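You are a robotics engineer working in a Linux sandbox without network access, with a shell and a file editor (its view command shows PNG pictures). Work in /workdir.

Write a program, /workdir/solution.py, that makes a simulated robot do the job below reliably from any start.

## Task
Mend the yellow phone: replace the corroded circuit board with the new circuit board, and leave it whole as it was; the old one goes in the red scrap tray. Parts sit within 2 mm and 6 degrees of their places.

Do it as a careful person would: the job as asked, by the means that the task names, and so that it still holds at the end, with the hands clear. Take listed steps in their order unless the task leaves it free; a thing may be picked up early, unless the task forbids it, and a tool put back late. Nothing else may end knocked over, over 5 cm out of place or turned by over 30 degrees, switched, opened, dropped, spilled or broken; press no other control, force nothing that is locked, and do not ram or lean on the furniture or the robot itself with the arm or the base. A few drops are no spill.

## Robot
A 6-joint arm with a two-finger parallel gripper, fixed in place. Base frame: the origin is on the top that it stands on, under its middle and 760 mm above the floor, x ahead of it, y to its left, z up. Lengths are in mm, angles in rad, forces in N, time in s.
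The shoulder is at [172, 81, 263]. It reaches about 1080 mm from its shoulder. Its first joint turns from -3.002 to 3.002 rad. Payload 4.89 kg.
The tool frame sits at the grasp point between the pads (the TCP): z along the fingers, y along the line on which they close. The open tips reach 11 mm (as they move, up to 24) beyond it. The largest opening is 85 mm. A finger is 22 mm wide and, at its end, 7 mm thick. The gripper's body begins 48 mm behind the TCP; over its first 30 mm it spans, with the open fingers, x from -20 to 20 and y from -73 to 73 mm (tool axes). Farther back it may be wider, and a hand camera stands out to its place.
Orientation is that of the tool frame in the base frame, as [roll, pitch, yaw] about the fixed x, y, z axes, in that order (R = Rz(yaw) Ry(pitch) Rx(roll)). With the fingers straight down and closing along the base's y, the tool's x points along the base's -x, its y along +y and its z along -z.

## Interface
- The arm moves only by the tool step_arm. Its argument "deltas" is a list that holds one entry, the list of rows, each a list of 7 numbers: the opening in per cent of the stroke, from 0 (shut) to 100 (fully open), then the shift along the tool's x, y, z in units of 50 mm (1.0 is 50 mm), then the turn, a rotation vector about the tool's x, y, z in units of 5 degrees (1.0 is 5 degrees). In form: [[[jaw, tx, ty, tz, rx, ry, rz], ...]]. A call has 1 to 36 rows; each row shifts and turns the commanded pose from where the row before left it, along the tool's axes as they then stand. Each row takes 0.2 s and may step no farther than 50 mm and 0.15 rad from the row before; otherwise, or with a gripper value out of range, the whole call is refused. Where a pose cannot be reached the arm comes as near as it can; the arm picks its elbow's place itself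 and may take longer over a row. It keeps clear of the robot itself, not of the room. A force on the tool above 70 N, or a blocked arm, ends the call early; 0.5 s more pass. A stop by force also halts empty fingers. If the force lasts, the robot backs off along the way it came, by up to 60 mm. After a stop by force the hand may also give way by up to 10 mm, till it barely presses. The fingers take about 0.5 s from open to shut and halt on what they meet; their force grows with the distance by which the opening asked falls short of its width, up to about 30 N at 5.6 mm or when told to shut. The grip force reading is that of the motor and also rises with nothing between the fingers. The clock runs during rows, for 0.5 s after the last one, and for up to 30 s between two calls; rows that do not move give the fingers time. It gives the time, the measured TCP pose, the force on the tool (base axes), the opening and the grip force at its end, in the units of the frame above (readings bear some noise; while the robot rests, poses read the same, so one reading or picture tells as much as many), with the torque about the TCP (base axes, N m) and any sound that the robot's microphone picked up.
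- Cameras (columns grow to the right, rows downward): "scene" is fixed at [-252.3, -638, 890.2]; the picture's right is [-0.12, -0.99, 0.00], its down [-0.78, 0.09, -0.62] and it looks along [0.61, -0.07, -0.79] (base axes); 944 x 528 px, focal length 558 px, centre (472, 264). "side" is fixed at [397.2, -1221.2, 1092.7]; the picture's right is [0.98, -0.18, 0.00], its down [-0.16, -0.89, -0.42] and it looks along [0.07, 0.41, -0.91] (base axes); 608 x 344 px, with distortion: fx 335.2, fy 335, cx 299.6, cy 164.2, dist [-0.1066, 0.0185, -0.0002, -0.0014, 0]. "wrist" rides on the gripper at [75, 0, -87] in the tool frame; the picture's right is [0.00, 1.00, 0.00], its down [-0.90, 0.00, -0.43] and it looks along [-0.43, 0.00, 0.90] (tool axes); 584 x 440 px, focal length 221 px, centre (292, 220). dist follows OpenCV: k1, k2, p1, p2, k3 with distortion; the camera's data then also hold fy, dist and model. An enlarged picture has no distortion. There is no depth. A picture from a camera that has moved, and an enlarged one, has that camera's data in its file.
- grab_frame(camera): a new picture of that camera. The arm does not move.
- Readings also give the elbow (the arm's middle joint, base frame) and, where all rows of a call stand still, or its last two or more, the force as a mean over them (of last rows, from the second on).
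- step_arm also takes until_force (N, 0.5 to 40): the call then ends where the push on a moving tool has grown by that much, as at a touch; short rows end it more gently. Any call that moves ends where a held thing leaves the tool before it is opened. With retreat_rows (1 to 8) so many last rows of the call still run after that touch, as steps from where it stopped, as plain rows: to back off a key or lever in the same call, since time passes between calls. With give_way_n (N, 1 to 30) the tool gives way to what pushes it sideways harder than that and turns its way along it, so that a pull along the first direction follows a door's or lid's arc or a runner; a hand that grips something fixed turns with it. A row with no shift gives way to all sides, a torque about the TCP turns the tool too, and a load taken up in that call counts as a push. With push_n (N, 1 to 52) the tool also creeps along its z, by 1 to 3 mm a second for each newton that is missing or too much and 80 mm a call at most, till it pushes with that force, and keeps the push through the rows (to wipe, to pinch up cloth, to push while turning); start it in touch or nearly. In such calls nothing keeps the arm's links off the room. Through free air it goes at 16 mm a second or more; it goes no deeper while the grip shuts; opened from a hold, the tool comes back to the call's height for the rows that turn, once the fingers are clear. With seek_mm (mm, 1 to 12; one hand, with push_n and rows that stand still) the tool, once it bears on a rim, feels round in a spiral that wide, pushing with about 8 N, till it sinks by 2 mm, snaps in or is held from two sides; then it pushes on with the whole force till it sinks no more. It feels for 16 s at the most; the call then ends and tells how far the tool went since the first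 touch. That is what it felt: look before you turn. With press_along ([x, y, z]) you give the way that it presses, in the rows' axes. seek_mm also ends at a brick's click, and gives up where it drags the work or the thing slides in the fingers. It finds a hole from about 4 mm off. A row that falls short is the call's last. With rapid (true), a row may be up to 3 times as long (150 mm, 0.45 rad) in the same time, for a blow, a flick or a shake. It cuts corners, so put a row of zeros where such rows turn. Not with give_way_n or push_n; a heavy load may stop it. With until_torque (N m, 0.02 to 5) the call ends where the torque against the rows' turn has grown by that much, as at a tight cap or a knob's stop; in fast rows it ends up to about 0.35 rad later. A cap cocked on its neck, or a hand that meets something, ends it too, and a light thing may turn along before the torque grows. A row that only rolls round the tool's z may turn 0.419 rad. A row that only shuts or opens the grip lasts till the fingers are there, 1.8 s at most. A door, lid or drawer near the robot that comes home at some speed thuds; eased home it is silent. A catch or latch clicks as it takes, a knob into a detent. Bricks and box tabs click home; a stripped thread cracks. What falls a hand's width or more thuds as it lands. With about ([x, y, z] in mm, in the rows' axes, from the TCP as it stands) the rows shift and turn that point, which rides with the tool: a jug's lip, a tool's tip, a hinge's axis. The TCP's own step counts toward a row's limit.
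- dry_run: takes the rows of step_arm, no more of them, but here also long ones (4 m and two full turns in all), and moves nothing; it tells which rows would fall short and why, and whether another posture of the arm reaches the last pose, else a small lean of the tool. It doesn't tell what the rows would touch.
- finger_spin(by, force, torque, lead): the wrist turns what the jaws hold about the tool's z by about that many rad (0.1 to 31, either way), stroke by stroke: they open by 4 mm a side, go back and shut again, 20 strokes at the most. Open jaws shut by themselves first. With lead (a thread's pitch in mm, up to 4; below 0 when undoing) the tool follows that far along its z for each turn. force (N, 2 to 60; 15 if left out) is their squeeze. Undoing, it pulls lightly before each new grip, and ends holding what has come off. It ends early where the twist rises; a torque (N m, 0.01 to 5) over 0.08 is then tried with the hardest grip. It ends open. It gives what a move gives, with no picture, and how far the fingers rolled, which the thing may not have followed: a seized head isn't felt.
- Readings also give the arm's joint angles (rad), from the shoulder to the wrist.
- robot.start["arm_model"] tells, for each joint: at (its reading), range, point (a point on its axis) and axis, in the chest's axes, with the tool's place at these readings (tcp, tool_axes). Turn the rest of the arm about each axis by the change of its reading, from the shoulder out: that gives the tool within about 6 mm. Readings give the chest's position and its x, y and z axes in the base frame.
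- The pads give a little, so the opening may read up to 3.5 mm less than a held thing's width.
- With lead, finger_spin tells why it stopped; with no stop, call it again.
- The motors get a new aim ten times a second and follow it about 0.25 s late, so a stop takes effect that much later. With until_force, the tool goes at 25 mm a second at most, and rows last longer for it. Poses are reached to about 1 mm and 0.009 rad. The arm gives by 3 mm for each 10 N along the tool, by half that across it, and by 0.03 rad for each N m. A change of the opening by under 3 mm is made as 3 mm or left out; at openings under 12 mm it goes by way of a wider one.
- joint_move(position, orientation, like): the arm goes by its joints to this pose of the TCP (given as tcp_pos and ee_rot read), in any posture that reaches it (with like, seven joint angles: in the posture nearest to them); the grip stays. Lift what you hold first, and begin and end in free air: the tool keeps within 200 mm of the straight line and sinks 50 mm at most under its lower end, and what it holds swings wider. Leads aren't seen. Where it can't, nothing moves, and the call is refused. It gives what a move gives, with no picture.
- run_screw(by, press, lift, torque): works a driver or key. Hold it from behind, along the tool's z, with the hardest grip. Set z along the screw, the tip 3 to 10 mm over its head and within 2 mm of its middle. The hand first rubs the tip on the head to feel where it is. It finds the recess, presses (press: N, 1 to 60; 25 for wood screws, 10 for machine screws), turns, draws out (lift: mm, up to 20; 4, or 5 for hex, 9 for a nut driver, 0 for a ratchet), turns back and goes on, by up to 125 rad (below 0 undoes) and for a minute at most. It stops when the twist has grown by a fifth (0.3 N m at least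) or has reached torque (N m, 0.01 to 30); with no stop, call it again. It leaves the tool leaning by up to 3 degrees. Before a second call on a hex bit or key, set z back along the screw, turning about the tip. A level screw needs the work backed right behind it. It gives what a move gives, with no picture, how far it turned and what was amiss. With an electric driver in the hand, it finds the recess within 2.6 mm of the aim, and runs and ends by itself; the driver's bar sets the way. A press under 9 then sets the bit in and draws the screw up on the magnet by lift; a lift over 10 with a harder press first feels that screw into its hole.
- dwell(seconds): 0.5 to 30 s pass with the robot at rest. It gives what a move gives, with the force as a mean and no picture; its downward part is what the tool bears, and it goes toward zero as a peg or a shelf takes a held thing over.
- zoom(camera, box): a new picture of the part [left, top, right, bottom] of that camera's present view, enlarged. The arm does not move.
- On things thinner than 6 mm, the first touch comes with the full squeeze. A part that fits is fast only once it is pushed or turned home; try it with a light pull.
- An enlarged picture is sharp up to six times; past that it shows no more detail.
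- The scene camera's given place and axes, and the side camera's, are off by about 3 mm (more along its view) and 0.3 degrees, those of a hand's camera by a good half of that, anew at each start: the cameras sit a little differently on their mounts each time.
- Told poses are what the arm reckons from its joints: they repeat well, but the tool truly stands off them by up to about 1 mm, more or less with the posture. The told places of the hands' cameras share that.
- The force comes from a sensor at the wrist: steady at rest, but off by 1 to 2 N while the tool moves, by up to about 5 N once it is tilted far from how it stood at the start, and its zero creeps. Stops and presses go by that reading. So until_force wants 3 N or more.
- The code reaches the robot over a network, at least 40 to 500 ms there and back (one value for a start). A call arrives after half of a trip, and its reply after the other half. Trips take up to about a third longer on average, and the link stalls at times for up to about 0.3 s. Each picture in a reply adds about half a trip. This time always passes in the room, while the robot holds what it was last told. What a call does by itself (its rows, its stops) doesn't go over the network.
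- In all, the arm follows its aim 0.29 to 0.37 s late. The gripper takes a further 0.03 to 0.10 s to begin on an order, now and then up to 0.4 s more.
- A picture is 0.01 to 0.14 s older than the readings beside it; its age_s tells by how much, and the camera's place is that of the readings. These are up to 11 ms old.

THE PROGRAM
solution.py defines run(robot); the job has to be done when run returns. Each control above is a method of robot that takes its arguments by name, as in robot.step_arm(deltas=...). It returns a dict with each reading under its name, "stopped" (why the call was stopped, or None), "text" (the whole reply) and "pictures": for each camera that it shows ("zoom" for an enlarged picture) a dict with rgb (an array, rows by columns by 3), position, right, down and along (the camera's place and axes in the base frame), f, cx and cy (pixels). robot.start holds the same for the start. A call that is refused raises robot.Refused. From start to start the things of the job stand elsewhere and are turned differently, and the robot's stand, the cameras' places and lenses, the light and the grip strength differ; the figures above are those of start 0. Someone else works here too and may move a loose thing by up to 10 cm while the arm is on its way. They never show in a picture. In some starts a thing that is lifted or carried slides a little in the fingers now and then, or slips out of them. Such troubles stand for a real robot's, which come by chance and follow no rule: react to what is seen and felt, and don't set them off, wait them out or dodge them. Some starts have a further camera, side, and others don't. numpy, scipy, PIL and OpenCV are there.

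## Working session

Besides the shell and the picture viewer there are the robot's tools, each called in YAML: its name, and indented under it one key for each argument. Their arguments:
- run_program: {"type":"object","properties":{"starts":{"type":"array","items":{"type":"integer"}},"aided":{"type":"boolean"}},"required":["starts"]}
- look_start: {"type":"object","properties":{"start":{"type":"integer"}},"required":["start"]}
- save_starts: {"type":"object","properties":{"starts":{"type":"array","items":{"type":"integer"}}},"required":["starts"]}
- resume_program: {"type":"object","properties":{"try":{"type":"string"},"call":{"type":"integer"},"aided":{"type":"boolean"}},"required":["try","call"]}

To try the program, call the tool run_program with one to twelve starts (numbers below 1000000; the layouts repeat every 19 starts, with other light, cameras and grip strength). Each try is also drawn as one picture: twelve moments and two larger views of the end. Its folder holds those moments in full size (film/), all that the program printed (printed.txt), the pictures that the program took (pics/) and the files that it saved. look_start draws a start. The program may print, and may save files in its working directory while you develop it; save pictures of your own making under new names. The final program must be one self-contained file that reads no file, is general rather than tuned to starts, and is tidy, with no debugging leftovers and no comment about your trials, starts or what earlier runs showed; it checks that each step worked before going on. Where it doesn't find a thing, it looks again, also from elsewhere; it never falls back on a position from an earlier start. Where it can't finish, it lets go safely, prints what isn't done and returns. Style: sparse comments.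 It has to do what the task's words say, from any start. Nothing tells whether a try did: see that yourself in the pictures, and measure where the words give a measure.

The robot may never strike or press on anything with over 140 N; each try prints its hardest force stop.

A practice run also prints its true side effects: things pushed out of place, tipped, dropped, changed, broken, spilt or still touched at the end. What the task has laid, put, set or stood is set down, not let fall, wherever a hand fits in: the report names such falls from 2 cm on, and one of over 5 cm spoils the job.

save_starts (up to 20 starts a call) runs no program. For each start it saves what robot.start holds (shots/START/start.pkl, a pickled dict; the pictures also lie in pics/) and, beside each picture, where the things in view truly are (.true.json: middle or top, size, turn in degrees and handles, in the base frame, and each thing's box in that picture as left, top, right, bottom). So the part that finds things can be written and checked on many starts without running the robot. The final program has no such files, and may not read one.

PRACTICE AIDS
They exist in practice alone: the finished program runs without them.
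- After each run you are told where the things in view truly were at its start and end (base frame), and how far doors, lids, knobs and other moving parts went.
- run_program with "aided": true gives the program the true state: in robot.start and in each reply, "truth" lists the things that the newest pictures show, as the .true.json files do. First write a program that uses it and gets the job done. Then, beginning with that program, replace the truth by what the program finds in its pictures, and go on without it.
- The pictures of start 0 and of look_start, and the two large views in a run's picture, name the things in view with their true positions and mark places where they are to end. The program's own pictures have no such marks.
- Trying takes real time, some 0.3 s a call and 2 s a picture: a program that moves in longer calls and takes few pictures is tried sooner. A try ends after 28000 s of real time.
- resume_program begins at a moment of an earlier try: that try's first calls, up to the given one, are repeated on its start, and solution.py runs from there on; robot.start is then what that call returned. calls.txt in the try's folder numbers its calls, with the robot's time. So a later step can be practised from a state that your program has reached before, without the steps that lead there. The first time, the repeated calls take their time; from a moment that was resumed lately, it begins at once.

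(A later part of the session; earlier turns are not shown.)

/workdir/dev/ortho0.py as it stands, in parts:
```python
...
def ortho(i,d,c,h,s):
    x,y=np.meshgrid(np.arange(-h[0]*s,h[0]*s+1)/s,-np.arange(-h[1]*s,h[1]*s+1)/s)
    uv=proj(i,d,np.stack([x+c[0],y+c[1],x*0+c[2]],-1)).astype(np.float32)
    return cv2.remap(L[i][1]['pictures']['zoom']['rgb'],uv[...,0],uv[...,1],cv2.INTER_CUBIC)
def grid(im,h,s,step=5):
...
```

View /tmp/m.png

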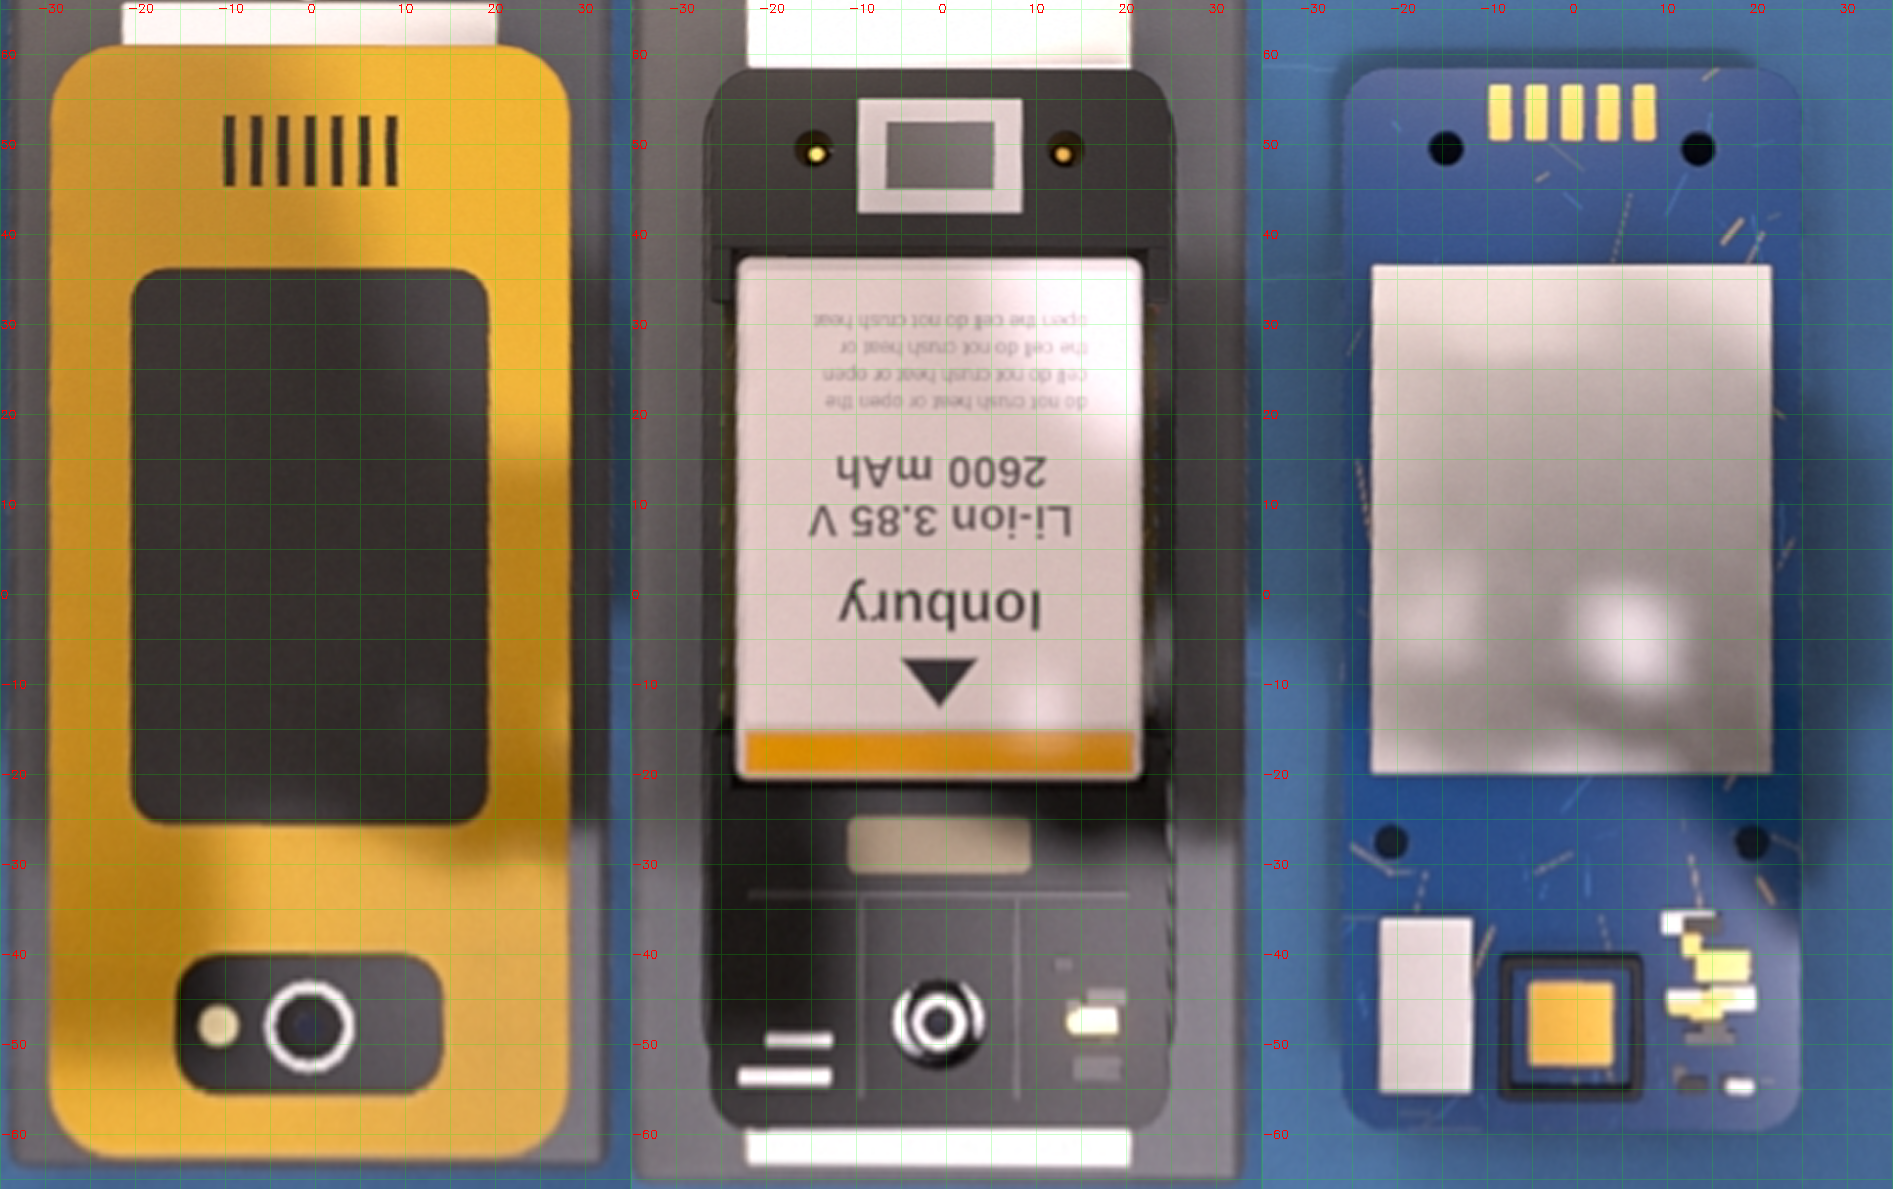

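```bash
cd /workdir; cat > dev/o1.py <<'EOF'
import sys; sys.path.insert(0,'/workdir/dev')
from ortho0 import *
d=np.load('/tmp/d.npy'); C=(629.4,-20.6)
def g(i,c,h,s): 
    im=ortho(i,d,c,h,s); im=(255*(im/255.)**.65).astype(np.uint8); return grid(im,h,s)
a=g(39,(*C,38.6),(32,75),8)
b=g(24,(*C,41.0),(32,75),8)
c=np.vstack([g(48,(729.4,57,15.3),(32,20),8),g(54,(729.4,-80.6,15.3),(32,27),8),g(51,(730.4,-0.6,13),(10.666,9),24)[:,:513]])
H=a.shape[0]; c=cv2.copyMakeBorder(c,0,max(0,H-c.shape[0]),0,0,0)[:H]
cv2.imwrite('/tmp/m.png',np.hstack([a,b,c]))
EOF
rm /tmp/m.png; python3 dev/o1.py
```

```text
(no output)
```

View /tmp/m.png

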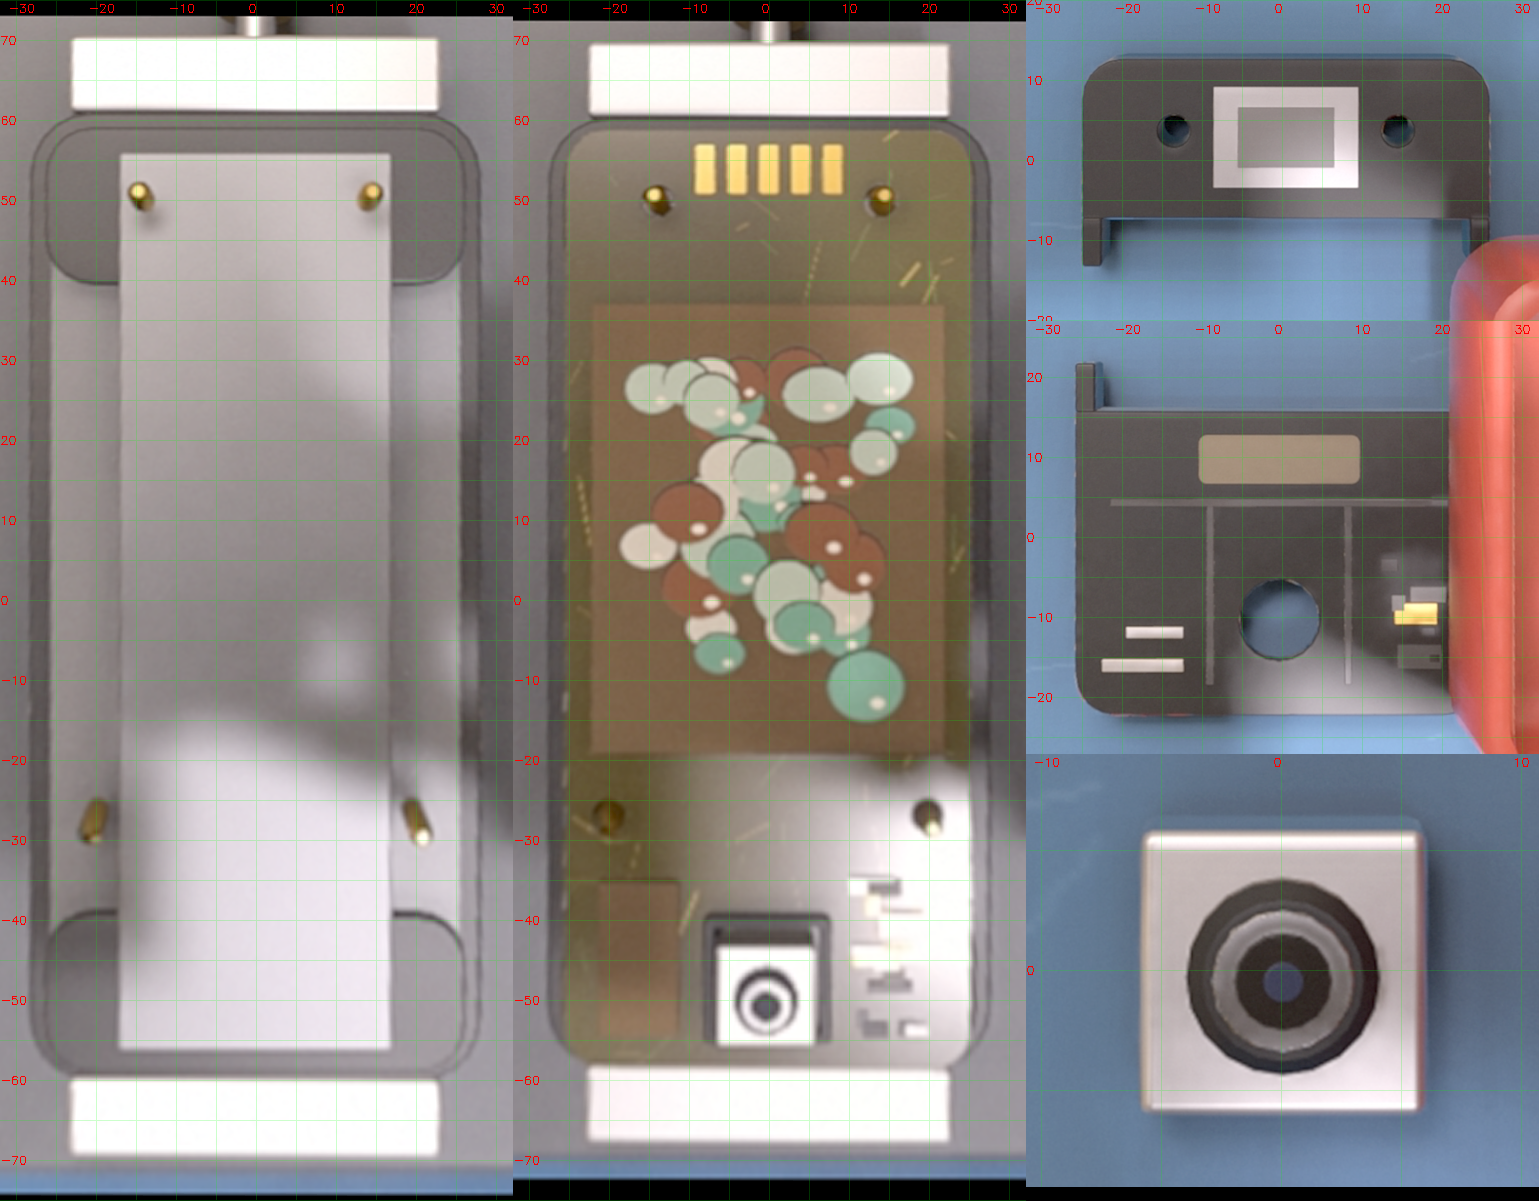

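```bash
mkdir -p /workdir/src; cd /workdir/src; cat > 00_head.py <<'EOF'
"""Replaces the yellow phone's corroded circuit board.

Poses are 4x4 matrices in mm. A part's frame is that of the phone while the part
is in its place: x across the phone, y toward the loudspeaker, z up from the bench.
"""
import cv2
import numpy as np
from scipy import fft
from scipy.spatial.transform import Rotation


class Trouble(Exception):
    pass


def pose(at=(0, 0, 0), turn=(0, 0, 0)):
    T = np.eye(4)
    T[:3, :3] = turn if np.ndim(turn) == 2 else Rotation.from_rotvec(turn).as_matrix()
    T[:3, 3] = at
    return T


def flat(x, y, z=0.0, yaw=0.0):
    return pose((x, y, z), (0, 0, yaw))


def inv(T):
    return pose(-T[:3, :3].T @ T[:3, 3], T[:3, :3].T)


def place(T, points):
    return np.asarray(points, float) @ T[:3, :3].T + T[:3, 3]


def raised(T, dz):
    return flat(0, 0, dz) @ T


def rotvec(T):
    return Rotation.from_matrix(T[:3, :3]).as_rotvec()


def yaw_of(T):
    return np.arctan2(T[1, 0] - T[0, 1], T[0, 0] + T[1, 1])


def tilt_of(T):
    return np.arccos(np.clip(T[2, 2], -1, 1))


def wrap(angle):
    return (angle + np.pi) % (2 * np.pi) - np.pi


def corners(xs, ys, zs):
    return np.array([(x, y, z) for x in xs for y in ys for z in zs], float)


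def tip_reach(opening):
    """How far the fingertips stand beyond the TCP; they swing on an arc."""
    return np.sqrt(57.5 ** 2 - (opening / 2 - 5.5) ** 2) - 33.45


EOF
cat > 10_parts.py <<'EOF'
# ---------------------------------------------------------------- the parts

LIGHT, DARK = (1, 1, 1), (-1, -1, -1)
WARM, COOL = (1, 0.3, -1.3), (-1, -0.3, 1.3)
GOLD, INK, ANY = (1.2, 0.8, -0.6), (-1.3, -1, 0), (0, 0, 0)


def line(a, b):
    """Points along an edge and their normals, which point to the right of a -> b."""
    a, b = np.array(a, float), np.array(b, float)
    length = np.linalg.norm(b - a)
    along = (b - a) / length
    if length < 2.2:
        return np.zeros((0, 4))
    s = np.linspace(0.8, length - 0.8, max(2, int(length / 1.3)))
    return np.c_[a + s[:, None] * along, np.tile((along[1], -along[0]), (len(s), 1))]


def arc(x, y, r, start=0.0, sweep=2 * np.pi):
    n = int(sweep * max(r, 2.6) / 1.1)
    a = start + (np.arange(n) + 0.5) / n * sweep
    return np.c_[x + r * np.cos(a), y + r * np.sin(a), np.cos(a), np.sin(a)]


def polygon(*points):
    return np.vstack([line(a, b) for a, b in zip(points, points[1:] + points[:1])])


def rect(x, y, hx, hy, r=0.0):
    a, b = hx - r, hy - r
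    edges = [line((x + hx, y - b), (x + hx, y + b)), line((x + a, y + hy), (x - a, y + hy)),
             line((x - hx, y + b), (x - hx, y - b)), line((x - a, y - hy), (x + a, y - hy))]
    if r > 2:
        edges += [arc(x + i * a, y + j * b, r, k * np.pi / 2, np.pi / 2)
                  for k, (i, j) in enumerate(((1, 1), (-1, 1), (-1, -1), (1, -1)))]
    return np.vstack(edges)


def frame_outline(inner, ear, end):
    """Outline of a black frame: rounded at the phone's end, with two ears at the battery."""
    s = np.sign(end)
    body = rect(0, end - s * 50, 25.5, 50, 7)
    body = body[s * body[:, 1] > s * ear + 0.8]
    return np.vstack([body, line((-s * 22, inner), (s * 22, inner))])


class Part:
    """Size, grip and visible edges of a part.

    marks: (edge points, height, colour of the inside against the outside) of flat prints.
    walls: the same with the wall's foot added, for outlines.
    """

    def __init__(self, name, middle, half, foot, top, tips=None, marks=(), walls=(), symmetry=1):
        self.name, self.half, self.foot, self.top, self.tips = name, half, foot, top, tips
        self.width = 2 * half[0]
        self.symmetry = symmetry
        self.middle = np.array([0, middle, top], float)
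        self.box = corners((-half[0], half[0]), (middle - half[1], middle + half[1]), (foot, top))
        groups = [(e, z, tint, z) for e, z, tint in marks] + list(walls)
        table = np.vstack([np.c_[e, np.tile((z, low, *tint), (len(e), 1))] for e, z, tint, low in groups])
        self.points = table[:, [0, 1, 4]]
        self.normals = np.c_[table[:, 2:4], np.zeros(len(table))]
        self.lows = table[:, 5]
        self.tints = table[:, 6:] / np.maximum(np.linalg.norm(table[:, 6:], axis=1, keepdims=True), 1e-9)
        self.is_mark = self.lows == self.points[:, 2]


EOF
cat > 20_vision.py <<'EOF'
# ---------------------------------------------------------------- seeing

class View:
    """One picture. `mount` is the shared correction of its camera's told place."""

    def __init__(self, picture, mount=None, blockers=()):
        self.rgb = np.asarray(picture['rgb'])[..., :3].astype(np.float32)
        axes = np.column_stack([picture['right'], picture['down'], picture['along']])
        self.told = pose(picture['position'], Rotation.from_matrix(axes).as_matrix())
        self.focal = np.array([picture['f'], picture.get('fy', picture['f'])])
        self.centre = np.array([picture['cx'], picture['cy']]) - 0.5
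        self.dist = picture.get('dist')
        self.mount = np.zeros(6) if mount is None else mount
        self.clear = np.ones(self.rgb.shape[:2], np.uint8)
        for solid in blockers:
            hull = cv2.convexHull(np.clip(self.project(solid), -2e4, 2e4).round().astype(np.int32))
            cv2.fillConvexPoly(self.clear, hull, 0)

    def camera(self, mount=None):
        mount = self.mount if mount is None else mount
        return self.told @ pose(mount[:3], mount[3:])

    def project(self, points, mount=None):
        q = place(inv(self.camera(mount)), points)
        xy = q[..., :2] / np.maximum(q[..., 2:], 1.0)
        if self.dist is not None:
            r2 = np.minimum((xy ** 2).sum(-1, keepdims=True), 2.0)
            xy = xy * (1 + self.dist[0] * r2 + self.dist[1] * r2 ** 2)
        return xy * self.focal + self.centre

    def sample(self, uv, image=None):
        uv = np.clip(uv, -1e4, 1e4).astype(np.float32)
        image = self.rgb if image is None else image
        return cv2.remap(image, uv[..., 0], uv[..., 1], cv2.INTER_LINEAR, borderMode=cv2.BORDER_REPLICATE)

    def shows(self, uv):
        col, row = np.round(np.clip(uv, -9, 1e4)).astype(int).transpose(-1, *range(uv.ndim - 1))
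        h, w = self.clear.shape
        inside = (col > 0) & (col < w - 1) & (row > 0) & (row < h - 1)
        return inside & (self.clear[np.clip(row, 0, h - 1), np.clip(col, 0, w - 1)] > 0)

    def scale(self, point):
        """Pixels per mm at a point."""
        return self.focal[0] / max(place(inv(self.camera()), point)[2], 1.0)

    def rectify(self, plane, half, cell):
        """The picture on the xy plane of a pose (rows along y), and where it is visible."""
        xs, ys = (np.arange(-int(h / cell), int(h / cell) + 1) * cell for h in half)
        x, y = np.meshgrid(xs, ys)
        uv = self.project(place(plane, np.stack([x, y, 0 * x], -1)))
        blur = 0.4 * cell * self.scale(plane[:3, 3])
        image = cv2.GaussianBlur(self.rgb, (0, 0), blur) if blur > 0.5 else self.rgb
        return self.sample(uv, image), self.shows(uv), xs, ys


class Edges:
    """The edges that a view shows within `span` mm of where a posed part has its own."""

    def __init__(self, view, part, T, span):
        self.view = view
        points = part.points.copy()
        facing = ((place(inv(T), view.camera()[:3, 3]) - points) * part.normals).sum(1) > 0
        points[facing, 2] = part.lows[facing]
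        uv = view.project(place(T, points))
        along = view.project(place(T, points + np.cross((0, 0, 1), part.normals) * 0.1)) - uv
        out = view.project(place(T, points + part.normals * 0.1)) - uv
        along /= np.linalg.norm(along, axis=1, keepdims=True) + 1e-12
        normal = along[:, ::-1] * (1, -1)
        normal *= np.sign((normal * out).sum(1, keepdims=True))
        density = np.maximum((normal * out).sum(1) * 10, 0.05)
        margin = (0.8 * density + 1)[:, None] * normal
        keep = view.shows(uv + margin) & view.shows(uv - margin)
        self.index = np.flatnonzero(keep)
        self.points, self.normal, self.density = points[keep], normal[keep], density[keep]
        self.polar = part.tints[keep].sum(1).clip(-1, 1)
        self.is_mark = part.is_mark[keep]
        self.target = uv[keep]
        self.found = np.zeros(len(self.index), bool)
        self.offset = np.zeros(len(self.index))
        if len(self.index):
            self.locate(along[keep], part.tints[keep], span)
        self.sigma = np.hypot(np.where(self.is_mark, 0.1, 0.35), 0.3 / self.density)

    def locate(self, along, tints, span):
        scale = np.median(self.density)
        reach = np.maximum(span * self.density, 1.5)[:, None]
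        s = np.arange(-np.ceil(reach.max()) - 2, np.ceil(reach.max()) + 2.1, 0.5)
        image = cv2.GaussianBlur(self.view.rgb, (0, 0), max(0.6, 0.11 * scale))
        ray = self.target[:, None] + s[None, :, None] * self.normal[:, None]
        profile = sum(self.view.sample(ray + k * scale * along[:, None], image) for k in (-0.35, 0, 0.35)) / 3
        change = (profile[:, 2:] - profile[:, :-2]) * max(1.0, 0.2 * scale)
        s = s[1:-1]
        response = np.where(tints.any(1)[:, None], -(change * tints[:, None]).sum(2), np.linalg.norm(change, axis=2))
        peak = np.zeros(response.shape, bool)
        peak[:, 1:-1] = (response[:, 1:-1] >= response[:, :-2]) & (response[:, 1:-1] > response[:, 2:])
        worth = np.sqrt(response.clip(0)) * (1 - 0.5 * (s / reach) ** 2) * (peak & (np.abs(s) <= reach))
        rows, k = np.arange(len(worth)), worth.argmax(1).clip(1, len(s) - 2)
        a, b, c = (response[rows, k + i] for i in (-1, 0, 1))
        shift = s[k] + 0.25 * (a - c) / np.minimum(a - 2 * b + c, -1e-6)
        self.found = (worth[rows, k] > 0) & (b > 3.5)
        shift = np.where(self.found, shift, 0)
        self.offset = shift / self.density
        self.target = self.target + shift[:, None] * self.normal

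    def misfit(self, T, bloom, mount=None):
        """Distances in mm; light areas look `bloom` pixels wider than they are."""
        uv = self.view.project(place(T, self.points), mount)
        return (((uv - self.target) * self.normal).sum(1) + bloom * self.polar) / self.density * self.found


def solve(misfit, x, spread, sigma, width):
    """Robust Gauss-Newton; x is drawn toward zero with the given spread."""
    for _ in range(4):
        r = misfit(x)
        J = np.column_stack([(misfit(x + d) - r) / 1e-3 for d in np.diag(spread) * 1e-3])
        w = 0.4 / sigma ** 2 / (1 + (r / np.maximum(width, 1.5 * sigma)) ** 2) ** 2
        x = x - spread * np.linalg.solve(J.T @ (J * w[:, None]) + np.eye(len(x)), J.T @ (w * r) + x / spread)
    return x


def nudged(part, T, x):
    return T @ pose(part.middle) @ pose(x[:3], x[3:6]) @ pose(-part.middle)


def agreement(part, views, T):
    """Share of the part's visible edges that the views show in their places."""
    edges = [Edges(view, part, T, 0.9) for view in views]
    weight = np.concatenate([np.where(e.is_mark, 1.0, 0.4) for e in edges])
    good = np.concatenate([e.found & (np.abs(e.offset) < 2.2 * e.sigma + 0.1) for e in edges])
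    whole = np.where(part.is_mark, 1.0, 0.4).sum()
    return (weight * good).sum() / max(weight.sum(), 0.5 * whole)


def fit(part, views, T, spread, spans=(2.0, 1.2, 0.7, 0.5), calibrate=False):
    """Refines a part's pose; with `calibrate`, the hand camera's mount as well."""
    mount = views[0].mount
    start = mount.copy()
    spread = np.r_[spread, 0.4, [3, 3, 3, 0.004, 0.004, 0.004] if calibrate else []]
    x = np.zeros(len(spread))
    for span in spans:
        edges = [Edges(view, part, nudged(part, T, x), span) for view in views]

        def misfit(x):
            trial = start + x[7:] if calibrate else None
            return np.concatenate([e.misfit(nudged(part, T, x), x[6], trial) for e in edges])

        x = solve(misfit, x, spread, np.concatenate([e.sigma for e in edges]), 0.5 * span - 0.1)
        if calibrate:
            mount[:] = start + x[7:]
    T = nudged(part, T, x)
    return T, agreement(part, views, T)


def candidates(part, view, T, radius, swing, count=4):
    """Poses within `radius` mm and `swing` rad of T, in its plane, whose edges match the view."""
    size = np.hypot(*part.half)
    plane = T @ pose(part.middle)
    cell = max(0.8 / view.scale(plane[:3, 3]), min(size / 45, 0.8), 0.3)
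    image, seen, xs, ys = view.rectify(plane, (radius + size + 3,) * 2, cell)
    gx, gy = (cv2.Sobel(image, cv2.CV_32F, *d) / 8 for d in ((1, 0), (0, 1)))
    soft = lambda a: cv2.GaussianBlur(a.sum(2), (0, 0), 0.9)
    field = (soft(gx * gx - gy * gy) + 2j * soft(gx * gy)) / (soft(gx * gx + gy * gy) + 30)
    field = field * cv2.erode(seen.astype(np.uint8), np.ones((5, 5), np.uint8))
    shape = [fft.next_fast_len(n) for n in field.shape]
    spectrum = fft.fft2(field.astype(np.complex64), shape)
    eye = place(inv(plane), view.camera()[:3, 3])
    lean = (eye[0] + 1j * eye[1]) / eye[2]
    points = part.points - part.middle
    spots, normals = points[:, 0] + 1j * points[:, 1], part.normals[:, 0] + 1j * part.normals[:, 1]
    weight = np.where(part.is_mark, 1.0, 0.6)
    step = min(2 * cell / size, 0.12)
    swing = min(swing, np.pi / part.symmetry)
    best, best_yaw = np.full(field.shape, -np.inf), np.zeros(field.shape)
    for yaw in np.linspace(-swing, swing, 2 * int(np.ceil(swing / step)) + 1):
        at = (spots * np.exp(1j * yaw) - points[:, 2] * lean) / cell
        stamp = np.zeros(shape, np.complex64)
        np.add.at(stamp, (np.round(at.imag).astype(int), np.round(at.real).astype(int)),
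                  weight * (normals * np.exp(1j * yaw)) ** 2)
        score = fft.ifft2(spectrum * fft.fft2(stamp).conj()).real[:len(ys), :len(xs)]
        best_yaw[score > best] = yaw
        best = np.maximum(best, score)
    best[(np.abs(ys)[:, None] > radius) | (np.abs(xs) > radius)] = -np.inf
    poses = []
    for _ in range(count):
        row, col = np.unravel_index(best.argmax(), best.shape)
        if best[row, col] < 0.12 * weight.sum():
            break
        poses.append(nudged(part, T, (xs[col], ys[row], 0, 0, 0, best_yaw[row, col])))
        best[np.hypot(ys[:, None] - ys[row], xs - xs[col]) < 3] = -np.inf
    return poses


def search(part, view, guesses, radius, swing, spread):
    """The best pose of a part near any of the guesses, and its agreement."""
    results = [(None, 0.0)]
    for guess in guesses:
        for T in candidates(part, view, guess, radius, swing):
            results.append(fit(part, [view], T, spread))
            if results[-1][1] > 0.85:
                return results[-1]
    return max(results, key=lambda result: result[1])


EOF
cat > /workdir/dev/refine.py <<'EOF'
import sys,pickle
exec(''.join(open(f'/workdir/src/{n}').read() for n in ('00_head.py','10_parts.py','20_vision.py')))
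from scipy.optimize import least_squares
L=pickle.load(open('/workdir/runs/006_start1/log.pkl','rb'))
mount=np.load('/tmp/d.npy')
def V(i):
    r=L[i][1]; T=pose(r['tcp_pos'],Rotation.from_euler('xyz',r['ee_rot']).as_matrix()); w=r['width']; z=tip_reach(w)
    return View(r['pictures']['zoom'],mount,[place(T,corners((-11.5,11.5),(s*(w/2-.3),s*(w/2+14)),(z-38,z+.5))) for s in(-1,1)])
PH=flat(629.4,-20.6)
def prim(k,a):
    if k=='r': return rect(*a)
    if k=='c': return arc(*a)
    if k=='t': return polygon((-a[0],a[1]),(0,a[2]),(a[0],a[1]))
    if k=='f': return frame_outline(*a)
M={
'shell':((0,(29,62),36,50),[('r',[0,5.8,20,31,4],50,INK),('r',[0,-47.2,15,8,5],50,INK),('c',[0,-47.3,5],50,LIGHT),('c',[0,-47.3,3.7],50,DARK),('c',[-10,-47.3,2.2],50,LIGHT)]+[('r',[x,49.8,.65,4],50,INK) for x in range(-9,10,3)],[('r',[0,0,29,62,9],49.5,WARM,36)],[(i,PH) for i in(0,1,2,3)]+[(5,raised(PH,7.8))]),
'battery':((9,(22.5,29),41.3,47.3),[('r',[0,-16.8,21.6,2.2],47.3,WARM),('t',[4.3,-6.4,-12],47.3,DARK)],[('r',[0,9,22.5,29,1.5],47,LIGHT,41.8)],[(i,PH) for i in(6,9,12,15)]+[(17,raised(PH,8.5))]+[(i,flat(520,-89.6,-33.3)) for i in(57,58,59)]),
'speaker':((46,(25.5,13),40.3,47.6),[('r',[0,49.3,9.1,6.3],47.6,LIGHT),('r',[0,49.3,6,3.7],47.6,DARK),('c',[14,50,2.1],47.6,ANY),('c',[-14,50,2.1],47.6,ANY)],[('f',[39,33,59],47.5,ANY,40.4)],[(i,PH) for i in(8,11,14,18)]+[(20,raised(PH,8))]+[(i,flat(729.4,11,-32.3)) for i in(48,49,50)]),
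'cover':((-37,(25.5,22),40.3,47.6),[('r',[0,-27.2,10.1,3.1,1],47.6,LIGHT),('r',[0,-32.6,21,.4],47.6,LIGHT),('r',[8.6,-44.3,.35,11],47.6,LIGHT),('r',[-8.6,-44.3,.35,11],47.6,LIGHT),('c',[0,-47.2,5],47.6,ANY),('r',[-15.3,-48.9,3.6,.7],47.6,LIGHT),('r',[-16.8,-53,5.1,.8],47.6,LIGHT)],[('f',[-21,-15,-59],47.5,ANY,40.4)],[(i,PH) for i in(7,10,13,21)]+[(23,raised(PH,8.5))]+[(i,flat(729.4,-43.6,-32.3)) for i in(54,55,56)]),
'block':((-47.2,(6,6),40.3,45.2),[('c',[0,-47.2,3],47,LIGHT),('c',[0,-47.2,2],47,DARK)],[('r',[0,-47.2,6,6,.5],45.1,ANY,40.5),('c',[0,-47.2,4],46.9,DARK,45.2)],[(i,PH) for i in(25,28,31,33)]+[(35,flat(630,-20.6,8))]+[(i,flat(730.4,46.5,-32.3)) for i in(51,52,53)]),
'board':((0,(25.5,59),38.5,40.3),[('r',[0,9,22.2,28.2],41.2,ANY),('r',[-15.7,-45.1,5.1,9.7],41.5,ANY),('r',[0,-47.2,4.7,4.7],40.4,GOLD),('r',[0,-47.2,8,8,1],42,DARK)]+[('r',[x,54,1.2,3],40.4,GOLD) for x in range(-8,9,4)]+[('c',[x,y,2],40.3,ANY) for x,y in((14,50),(-14,50),(20,-27),(-20,-27))],[('r',[0,0,25.5,59,7],40.3,ANY,38.5)],[(i,flat(424.4,-20.6,-23.5)) for i in range(60,69)]),
'chassis':((0,(29,62),30,38.5),[('r',[0,0,17,56],38.5,ANY),('r',[0,65.5,23,4.5],37,LIGHT),('r',[0,-65.5,23,4.5],37,LIGHT)]+[('c',[x,y,.8],45,GOLD) for x,y in((14,50),(-14,50),(20,-27),(-20,-27))],[],[(i,PH) for i in range(39,48)]),
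}
for name in sys.argv[1:]:
    geo,marks,walls,obs=M[name]
    marks=[list(m) for m in marks]; walls=[list(m) for m in walls]
    views=[V(i) for i,_ in obs]; Ts=[T for _,T in obs]
    for it in range(4):
        mk=[(prim(m[0],m[1]),*m[2:]) for m in marks]; wl=[(prim(m[0],m[1]),*m[2:]) for m in walls]
        P=Part(name,*geo,marks=mk,walls=wl)
        res=[fit(P,[v],T,[2,2,.15 if i not in(5,17,20,23,35) else 1,.002,.002,.02]) for v,T,(i,_) in zip(views,Ts,obs)]
        E=[Edges(v,P,T,.8) for v,(T,q) in zip(views,res)]
        grp=np.concatenate([np.full(len(m[0]),k) for k,m in enumerate(mk+wl)])
        for k,m in enumerate(marks+walls):
            A=[];b=[]
            for e,(T,q) in zip(E,res):
                sel=(grp[e.index]==k)&e.found; n=P.normals[e.index][sel]; p=e.points[sel]
                eye=place(inv(T),e.view.camera()[:3,3]); lean=-((eye-p)*n).sum(1)/(eye[2]-p[:,2]); top=p[:,2]==P.points[e.index][sel][:,2]
                A.append(np.c_[n[:,0],n[:,1],np.abs(n[:,0]),np.abs(n[:,1]),lean*top,lean*~top] if m[0]!='c' else np.c_[n[:,0],n[:,1],np.ones(len(n)),np.zeros(len(n)),lean*top,lean*~top]); b.append(e.offset[sel])
            A=np.vstack(A); b=np.concatenate(b)
            x=least_squares(lambda x:np.r_[A@x-b,x*.1],np.zeros(6),loss='cauchy',f_scale=.12).x
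            if it==3: print('   ',m[0],np.round(m[1],2),np.round(m[2],2),np.round(m[4:],2),'| d',x.round(2),len(b),np.median(np.abs(A@x-b)).round(3))
            if k<len(marks):
                a=m[1]; m[2]+=x[4]*.7
                if m[0]=='r': a[0]+=x[0]*(a[0]!=0);a[1]+=x[1];a[2]+=x[2];a[3]+=x[3]
                if m[0]=='c': a[0]+=x[0]*(a[0]!=0);a[1]+=x[1];a[2]+=x[2]
    print(name)
    for (i,T0),(T,q) in zip(obs,res):
        D=inv(T0)@T; print('      ',i,(place(D,P.middle)-P.middle).round(2),np.degrees(rotvec(D)).round(2),round(q,2))
EOF
cd /workdir; time python3 dev/refine.py shell battery speaker cover block board chassis
```

```text
Traceback (most recent call last):
  File "/workdir/dev/refine.py", line 27, in <module>
    views=[V(i) for i,_ in obs]; Ts=[T for _,T in obs]
           ~^^^
  File "/workdir/dev/refine.py", line 7, in V
    r=L[i][1]; T=pose(r['tcp_pos'],Rotation.from_euler('xyz',r['ee_rot']).as_matrix()); w=r['width']; z=tip_reach(w)
                      ~^^^^^^^^^^^
KeyError: 'tcp_pos'

real	0m0.925s
user	0m0.636s
sys	0m0.233s
```

```bash
cd /workdir; python3 - <<'EOF'
s=open('dev/refine.py').read()
s=s.replace("""T=pose(r['tcp_pos'],Rotation.from_euler('xyz',r['ee_rot']).as_matrix()); w=r['width'];""","""T=View(r['pictures']['zoom']).told@inv(pose((75,0,-87),np.array([[0,1,0],[-.9024,0,-.431],[-.431,0,.9024]]).T)); tag=L[i][0]; w={'shell':58,'battery':45,'block':12}.get(tag.split('_')[0],51) if tag.endswith(('grip','held')) else 85;""")
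open('dev/refine.py','w').write(s)
import pickle
L=pickle.load(open('runs/006_start1/log.pkl','rb')); print(L[0][1].keys())
EOF
time python3 dev/refine.py shell battery speaker cover block board chassis
```

```text
dict_keys(['stopped', 'text', '1.57 times; it has an f, cx and cy of its own', 'truth', 'pictures'])
    r [ 0.    5.85 19.91 30.91  4.  ] 49.97 [] | d [-0.    0.01 -0.    0.   -0.    0.  ] 750 0.023
    r [  0.   -47.18  14.88   7.94   5.  ] 49.95 [] | d [ 0.02  0.01 -0.   -0.    0.01  0.  ] 323 0.046
    c [  0.   -47.19   4.94] 50.35 [] | d [-0.01  0.02 -0.    0.    0.03  0.  ] 140 0.053
    c [  0.   -47.16   3.74] 50.43 [] | d [-0.01  0.02 -0.    0.    0.03  0.  ] 105 0.037
    c [-10.02 -47.18   2.13] 50.22 [] | d [0.   0.02 0.   0.   0.03 0.  ] 70 0.03
    r [-8.99 49.8   0.6   4.  ] 50.01 [] | d [ 0.    0.   -0.    0.    0.01  0.  ] 60 0.022
    r [-6.  49.8  0.6  4. ] 50.0 [] | d [ 0. -0.  0.  0.  0.  0.] 60 0.024
    r [-3.   49.8   0.62  4.  ] 50.05 [] | d [ 0.01  0.    0.01 -0.   -0.01  0.  ] 60 0.036
    r [ 0.   49.8   0.58  4.  ] 50.07 [] | d [ 0.01 -0.    0.01  0.    0.02  0.  ] 60 0.02
    r [ 3.  49.8  0.6  4. ] 50.03 [] | d [-0.01  0.   -0.01  0.    0.06  0.  ] 60 0.015
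    r [ 6.  49.8  0.6  4. ] 50.0 [] | d [ 0.   -0.    0.01  0.   -0.04  0.  ] 60 0.024
    r [ 9.01 49.8   0.6   4.  ] 49.97 [] | d [ 0.   -0.    0.    0.   -0.02  0.  ] 57 0.023
    r [ 0  0 29 62  9] 49.5 [36] | d [-0.01 -0.25 -0.05  0.04  0.14 -0.64] 1117 0.041
shell
       0 [-0.03  0.04  0.03] [-0.1  -0.01 -0.06] 1.0
       1 [-0.23  0.14  0.01] [-0.04  0.03 -0.07] 1.0
       2 [-0.05  0.12 -0.  ] [-0.05  0.03 -0.07] 1.0
       3 [0.03 0.15 0.14] [-0.16  0.01 -0.07] 1.0
       5 [0.03 0.29 0.06] [-0.14  0.02 -0.06] 1.0
    r [  0.   -16.96  21.52   2.34] 47.3 [] | d [ 0.01 -0.01  0.    0.   -0.    0.  ] 576 0.04
    t [  4.3  -6.4 -12. ] 47.35 [] | d [ 0.01 -0.   -0.   -0.01 -0.01  0.  ] 128 0.02
    r [ 0.   9.  22.5 29.   1.5] 47 [41.8] | d [-0.02  0.06  0.01  0.03 -0.01  0.18] 1053 0.042
battery
       6 [-0.18 -0.12  0.04] [ 0.01  0.   -0.01] 1.0
       9 [ 0.08 -0.1   0.01] [ 0.01  0.03 -0.05] 0.99
       12 [-0.05 -0.16  0.12] [ 0.06 -0.   -0.11] 1.0
       15 [ 0.56 -0.32  0.06] [-0.05 -0.03 -0.16] 0.9
       17 [ 0.73 -0.08  0.58] [-0.03 -0.03 -0.14] 1.0
       57 [ 0.03 -0.19  0.08] [-0.02  0.01 -0.05] 0.97
       58 [ 0.22 -0.17  0.03] [-0.02  0.01 -0.05] 1.0
       59 [-0.01 -0.09 -0.  ] [-0.01  0.   -0.05] 1.0
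    r [ 0.   49.29  9.06  6.31] 47.66 [] | d [-0.   -0.   -0.   -0.    0.02  0.  ] 352 0.02
    r [ 0.   49.3   6.04  3.78] 47.73 [] | d [ 0.01 -0.   -0.   -0.    0.02  0.  ] 224 0.015
    c [14.07 50.06  2.08] 47.44 [] | d [ 0.    0.   -0.    0.    0.02  0.  ] 108 0.07
    c [-14.07  50.06   2.07] 47.44 [] | d [-0.   -0.   -0.    0.    0.02  0.  ] 112 0.064
    f [39 33 59] 47.5 [40.4] | d [-0.01  0.02  0.06  0.07 -0.34  0.02] 735 0.062
speaker
       8 [-0.1   0.04  0.05] [-0.02  0.   -0.09] 0.97
       11 [ 0.14  0.   -0.  ] [-0.01  0.02 -0.11] 0.97
       14 [0.03 0.05 0.02] [-0.    0.01 -0.2 ] 0.91
       18 [ 0.33 -0.24 -0.11] [ 0.03 -0.   -0.08] 0.99
       20 [ 0.8  -1.26 -0.06] [ 0.03 -0.01 -0.13] 1.0
       48 [ 0.42 -0.4  -0.01] [ 0.03  0.   -0.06] 0.98
       49 [ 0.91 -0.18  0.02] [ 0.01  0.   -0.1 ] 1.0
       50 [ 0.34 -0.11  0.05] [-0.    0.   -0.06] 0.98
    r [  0.   -27.16  10.07   3.04   1.  ] 47.55 [] | d [ 0.    0.01 -0.   -0.    0.    0.  ] 256 0.013
    r [  0.   -32.58  21.     0.39] 47.66 [] | d [ 0.    0.01 -0.   -0.    0.01  0.  ] 512 0.049
    r [  8.63 -44.3    0.35  11.  ] 47.69 [] | d [-0.    0.    0.    0.    0.02  0.  ] 256 0.046
    r [ -8.64 -44.3    0.37  11.  ] 47.7 [] | d [ 0.   -0.   -0.    0.    0.02  0.  ] 256 0.041
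    c [  0.   -47.36   5.04] 47.29 [] | d [ 0.03  0.01 -0.    0.    0.    0.  ] 224 0.081
    r [-15.3  -48.83   3.6    0.66] 47.66 [] | d [0.   0.01 0.   0.   0.01 0.  ] 80 0.019
    r [-16.8  -52.95   5.1    0.76] 47.63 [] | d [ 0.    0.01 -0.   -0.    0.01  0.  ] 112 0.021
    f [-21 -15 -59] 47.5 [40.4] | d [-0.   -0.18  0.04  0.01 -0.2  -0.05] 904 0.06
cover
       7 [-0.18 -0.04  0.06] [-0.04 -0.02 -0.11] 0.95
       10 [ 0.1   0.03 -0.07] [-0.04  0.04 -0.09] 0.99
       13 [-0.09 -0.12  0.19] [-0.03  0.   -0.07] 1.0
       21 [-0.39 -0.08  0.06] [-0.03 -0.01 -0.05] 0.99
       23 [ 0.25 -0.1   0.1 ] [-0.04 -0.01 -0.04] 0.96
       54 [-0.42 -0.08 -0.04] [-0.04 -0.   -0.09] 1.0
       55 [ 0.14 -0.11 -0.01] [-0.01  0.01 -0.05] 0.95
       56 [-0.52 -0.   -0.03] [-0.03  0.   -0.06] 0.99
    c [  0.   -47.23   2.86] 47.04 [] | d [-0.01  0.   -0.    0.    0.03  0.  ] 128 0.018
    c [  0.   -47.22   1.94] 47.13 [] | d [ 0.01  0.   -0.    0.    0.03  0.  ] 112 0.03
    r [  0.  -47.2   6.    6.    0.5] 45.1 [40.5] | d [-0.07  0.07 -0.29 -0.18 -0.04 -0.49] 224 0.056
    c [  0.  -47.2   4. ] 46.9 [45.2] | d [-0.   -0.01 -0.06 -0.   -0.58  0.04] 176 0.039
block
       25 [-0.4  -0.02 -0.02] [ 0.01  0.   -0.04] 1.0
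       28 [-0.24  0.01 -0.01] [ 0.01  0.01 -0.13] 1.0
       31 [-0.47  0.26 -0.02] [ 0.   -0.   -0.05] 1.0
       33 [ 0.26  0.25 -0.01] [0.01 0.   0.14] 1.0
       35 [-0.06 -0.19 -0.39] [0.   0.   0.04] 1.0
       51 [ 0.01 -0.04 -0.01] [ 0.   -0.   -0.07] 1.0
       52 [ 0.24 -0.11 -0.01] [-0.    0.    0.06] 1.0
       53 [-0.14  0.12 -0.01] [-0.    0.    0.02] 1.0
    r [ 0.    8.97 22.04 28.09] 41.34 [] | d [-0.01  0.   -0.01 -0.01  0.02  0.  ] 825 0.029
    r [-16.02 -44.71   4.97   9.47] 41.56 [] | d [-0.01  0.01  0.    0.   -0.    0.  ] 242 0.034
    r [  0.   -47.24   4.62   4.61] 40.41 [] | d [ 0.02  0.01  0.   -0.   -0.03  0.  ] 163 0.047
    r [  0.   -47.22   8.14   8.18   1.  ] 41.23 [] | d [ 0.02  0.01  0.    0.   -0.07  0.  ] 252 0.076
    r [-8.02 54.15  1.18  3.07] 40.35 [] | d [-0.    0.   -0.01  0.   -0.01  0.  ] 60 0.031
    r [-4.01 54.15  1.17  3.08] 40.36 [] | d [ 0.   -0.01 -0.   -0.    0.01  0.  ] 60 0.021
    r [ 0.   54.14  1.17  3.07] 40.4 [] | d [-0.   -0.03 -0.01 -0.    0.06  0.  ] 60 0.027
    r [ 4.   54.15  1.18  3.07] 40.38 [] | d [ 0.   -0.01  0.    0.    0.    0.  ] 60 0.022
    r [ 7.98 54.15  1.2   3.07] 40.38 [] | d [ 0.   -0.01 -0.    0.    0.01  0.  ] 63 0.045
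    c [14.05 50.16  1.92] 40.13 [] | d [-0.   -0.02 -0.    0.   -0.    0.  ] 84 0.06
    c [-14.03  50.18   1.93] 40.13 [] | d [ 0.01 -0.01 -0.    0.    0.01  0.  ] 84 0.058
    c [ 20.09 -27.23   1.93] 40.05 [] | d [-0.01  0.01  0.    0.   -0.03  0.  ] 84 0.064
    c [-20.06 -27.23   1.94] 40.2 [] | d [-0.    0.02 -0.    0.    0.    0.  ] 84 0.051
    r [ 0.   0.  25.5 59.   7. ] 40.3 [38.5] | d [-0.01 -0.07 -0.05  0.13 -0.16  1.52] 1378 0.075
board
       60 [-0.05  0.07 -0.34] [-0.03  0.01 -0.06] 0.99
       61 [ 0.03  0.28 -0.11] [-0.07 -0.01 -0.1 ] 0.97
       62 [-0.04 -0.01 -0.2 ] [-0.05 -0.   -0.09] 0.81
       63 [ 0.27  0.09 -0.21] [-0.07 -0.07 -0.1 ] 0.97
       64 [ 0.24  0.16 -0.06] [ 0.03  0.04 -0.1 ] 1.0
       65 [ 0.3   0.04 -0.17] [-0.04  0.12 -0.02] 0.9
       66 [-0.21  0.14 -0.14] [-0.07  0.02 -0.06] 0.87
       67 [-0.16  0.22 -0.07] [ 0.02  0.01 -0.09] 0.96
       68 [-0.12 -0.03 -0.16] [ 0.04  0.01 -0.07] 0.83
    r [ 0.000e+00 -3.000e-02  1.679e+01  5.567e+01] 38.36 [] | d [-0.01  0.03 -0.    0.01  0.07  0.  ] 1226 0.046
    r [ 0.   66.09 23.11  4.59] 36.39 [] | d [-0.06  0.12  0.02  0.   -0.22  0.  ] 468 0.069
    r [  0.   -65.76  23.1    4.52] 36.76 [] | d [ 0.02 -0.12  0.04  0.   -0.2   0.  ] 419 0.039
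    c [13.9  49.67  0.6 ] 45.04 [] | d [ 0.05  0.09  0.01  0.   -0.03  0.  ] 81 0.086
    c [-13.99  49.67   0.58] 44.87 [] | d [0.04 0.09 0.02 0.   0.08 0.  ] 82 0.1
    c [ 19.95 -26.86   0.61] 44.72 [] | d [ 0.01  0.01  0.    0.   -0.01  0.  ] 84 0.082
    c [-20.03 -26.68   0.58] 44.85 [] | d [ 0.03  0.04  0.02  0.   -0.03  0.  ] 72 0.121
chassis
       39 [-0.18  0.19  0.28] [-0.12 -0.04 -0.05] 0.96
       40 [-0.2  -0.26  0.04] [ 0.12 -0.05 -0.03] 0.8
       41 [-0.11  0.18  0.08] [ 0.04  0.03 -0.01] 0.84
       42 [-0.22 -0.19  0.56] [-0.04 -0.02  0.08] 0.94
       43 [-0.09 -0.34  0.18] [-0.04 -0.14  0.06] 0.82
       44 [-0.06  0.15  0.08] [-0.05 -0.07 -0.06] 0.81
       45 [-0.15 -0.49  0.49] [-0.04  0.05 -0.05] 0.93
       46 [-0.13 -0.79  0.13] [-0.09 -0.   -0.05] 0.6
       47 [-0.14 -0.26 -0.06] [-0.06  0.1  -0.04] 0.74
real	0m8.397s
user	0m8.331s
sys	0m0.170s
```

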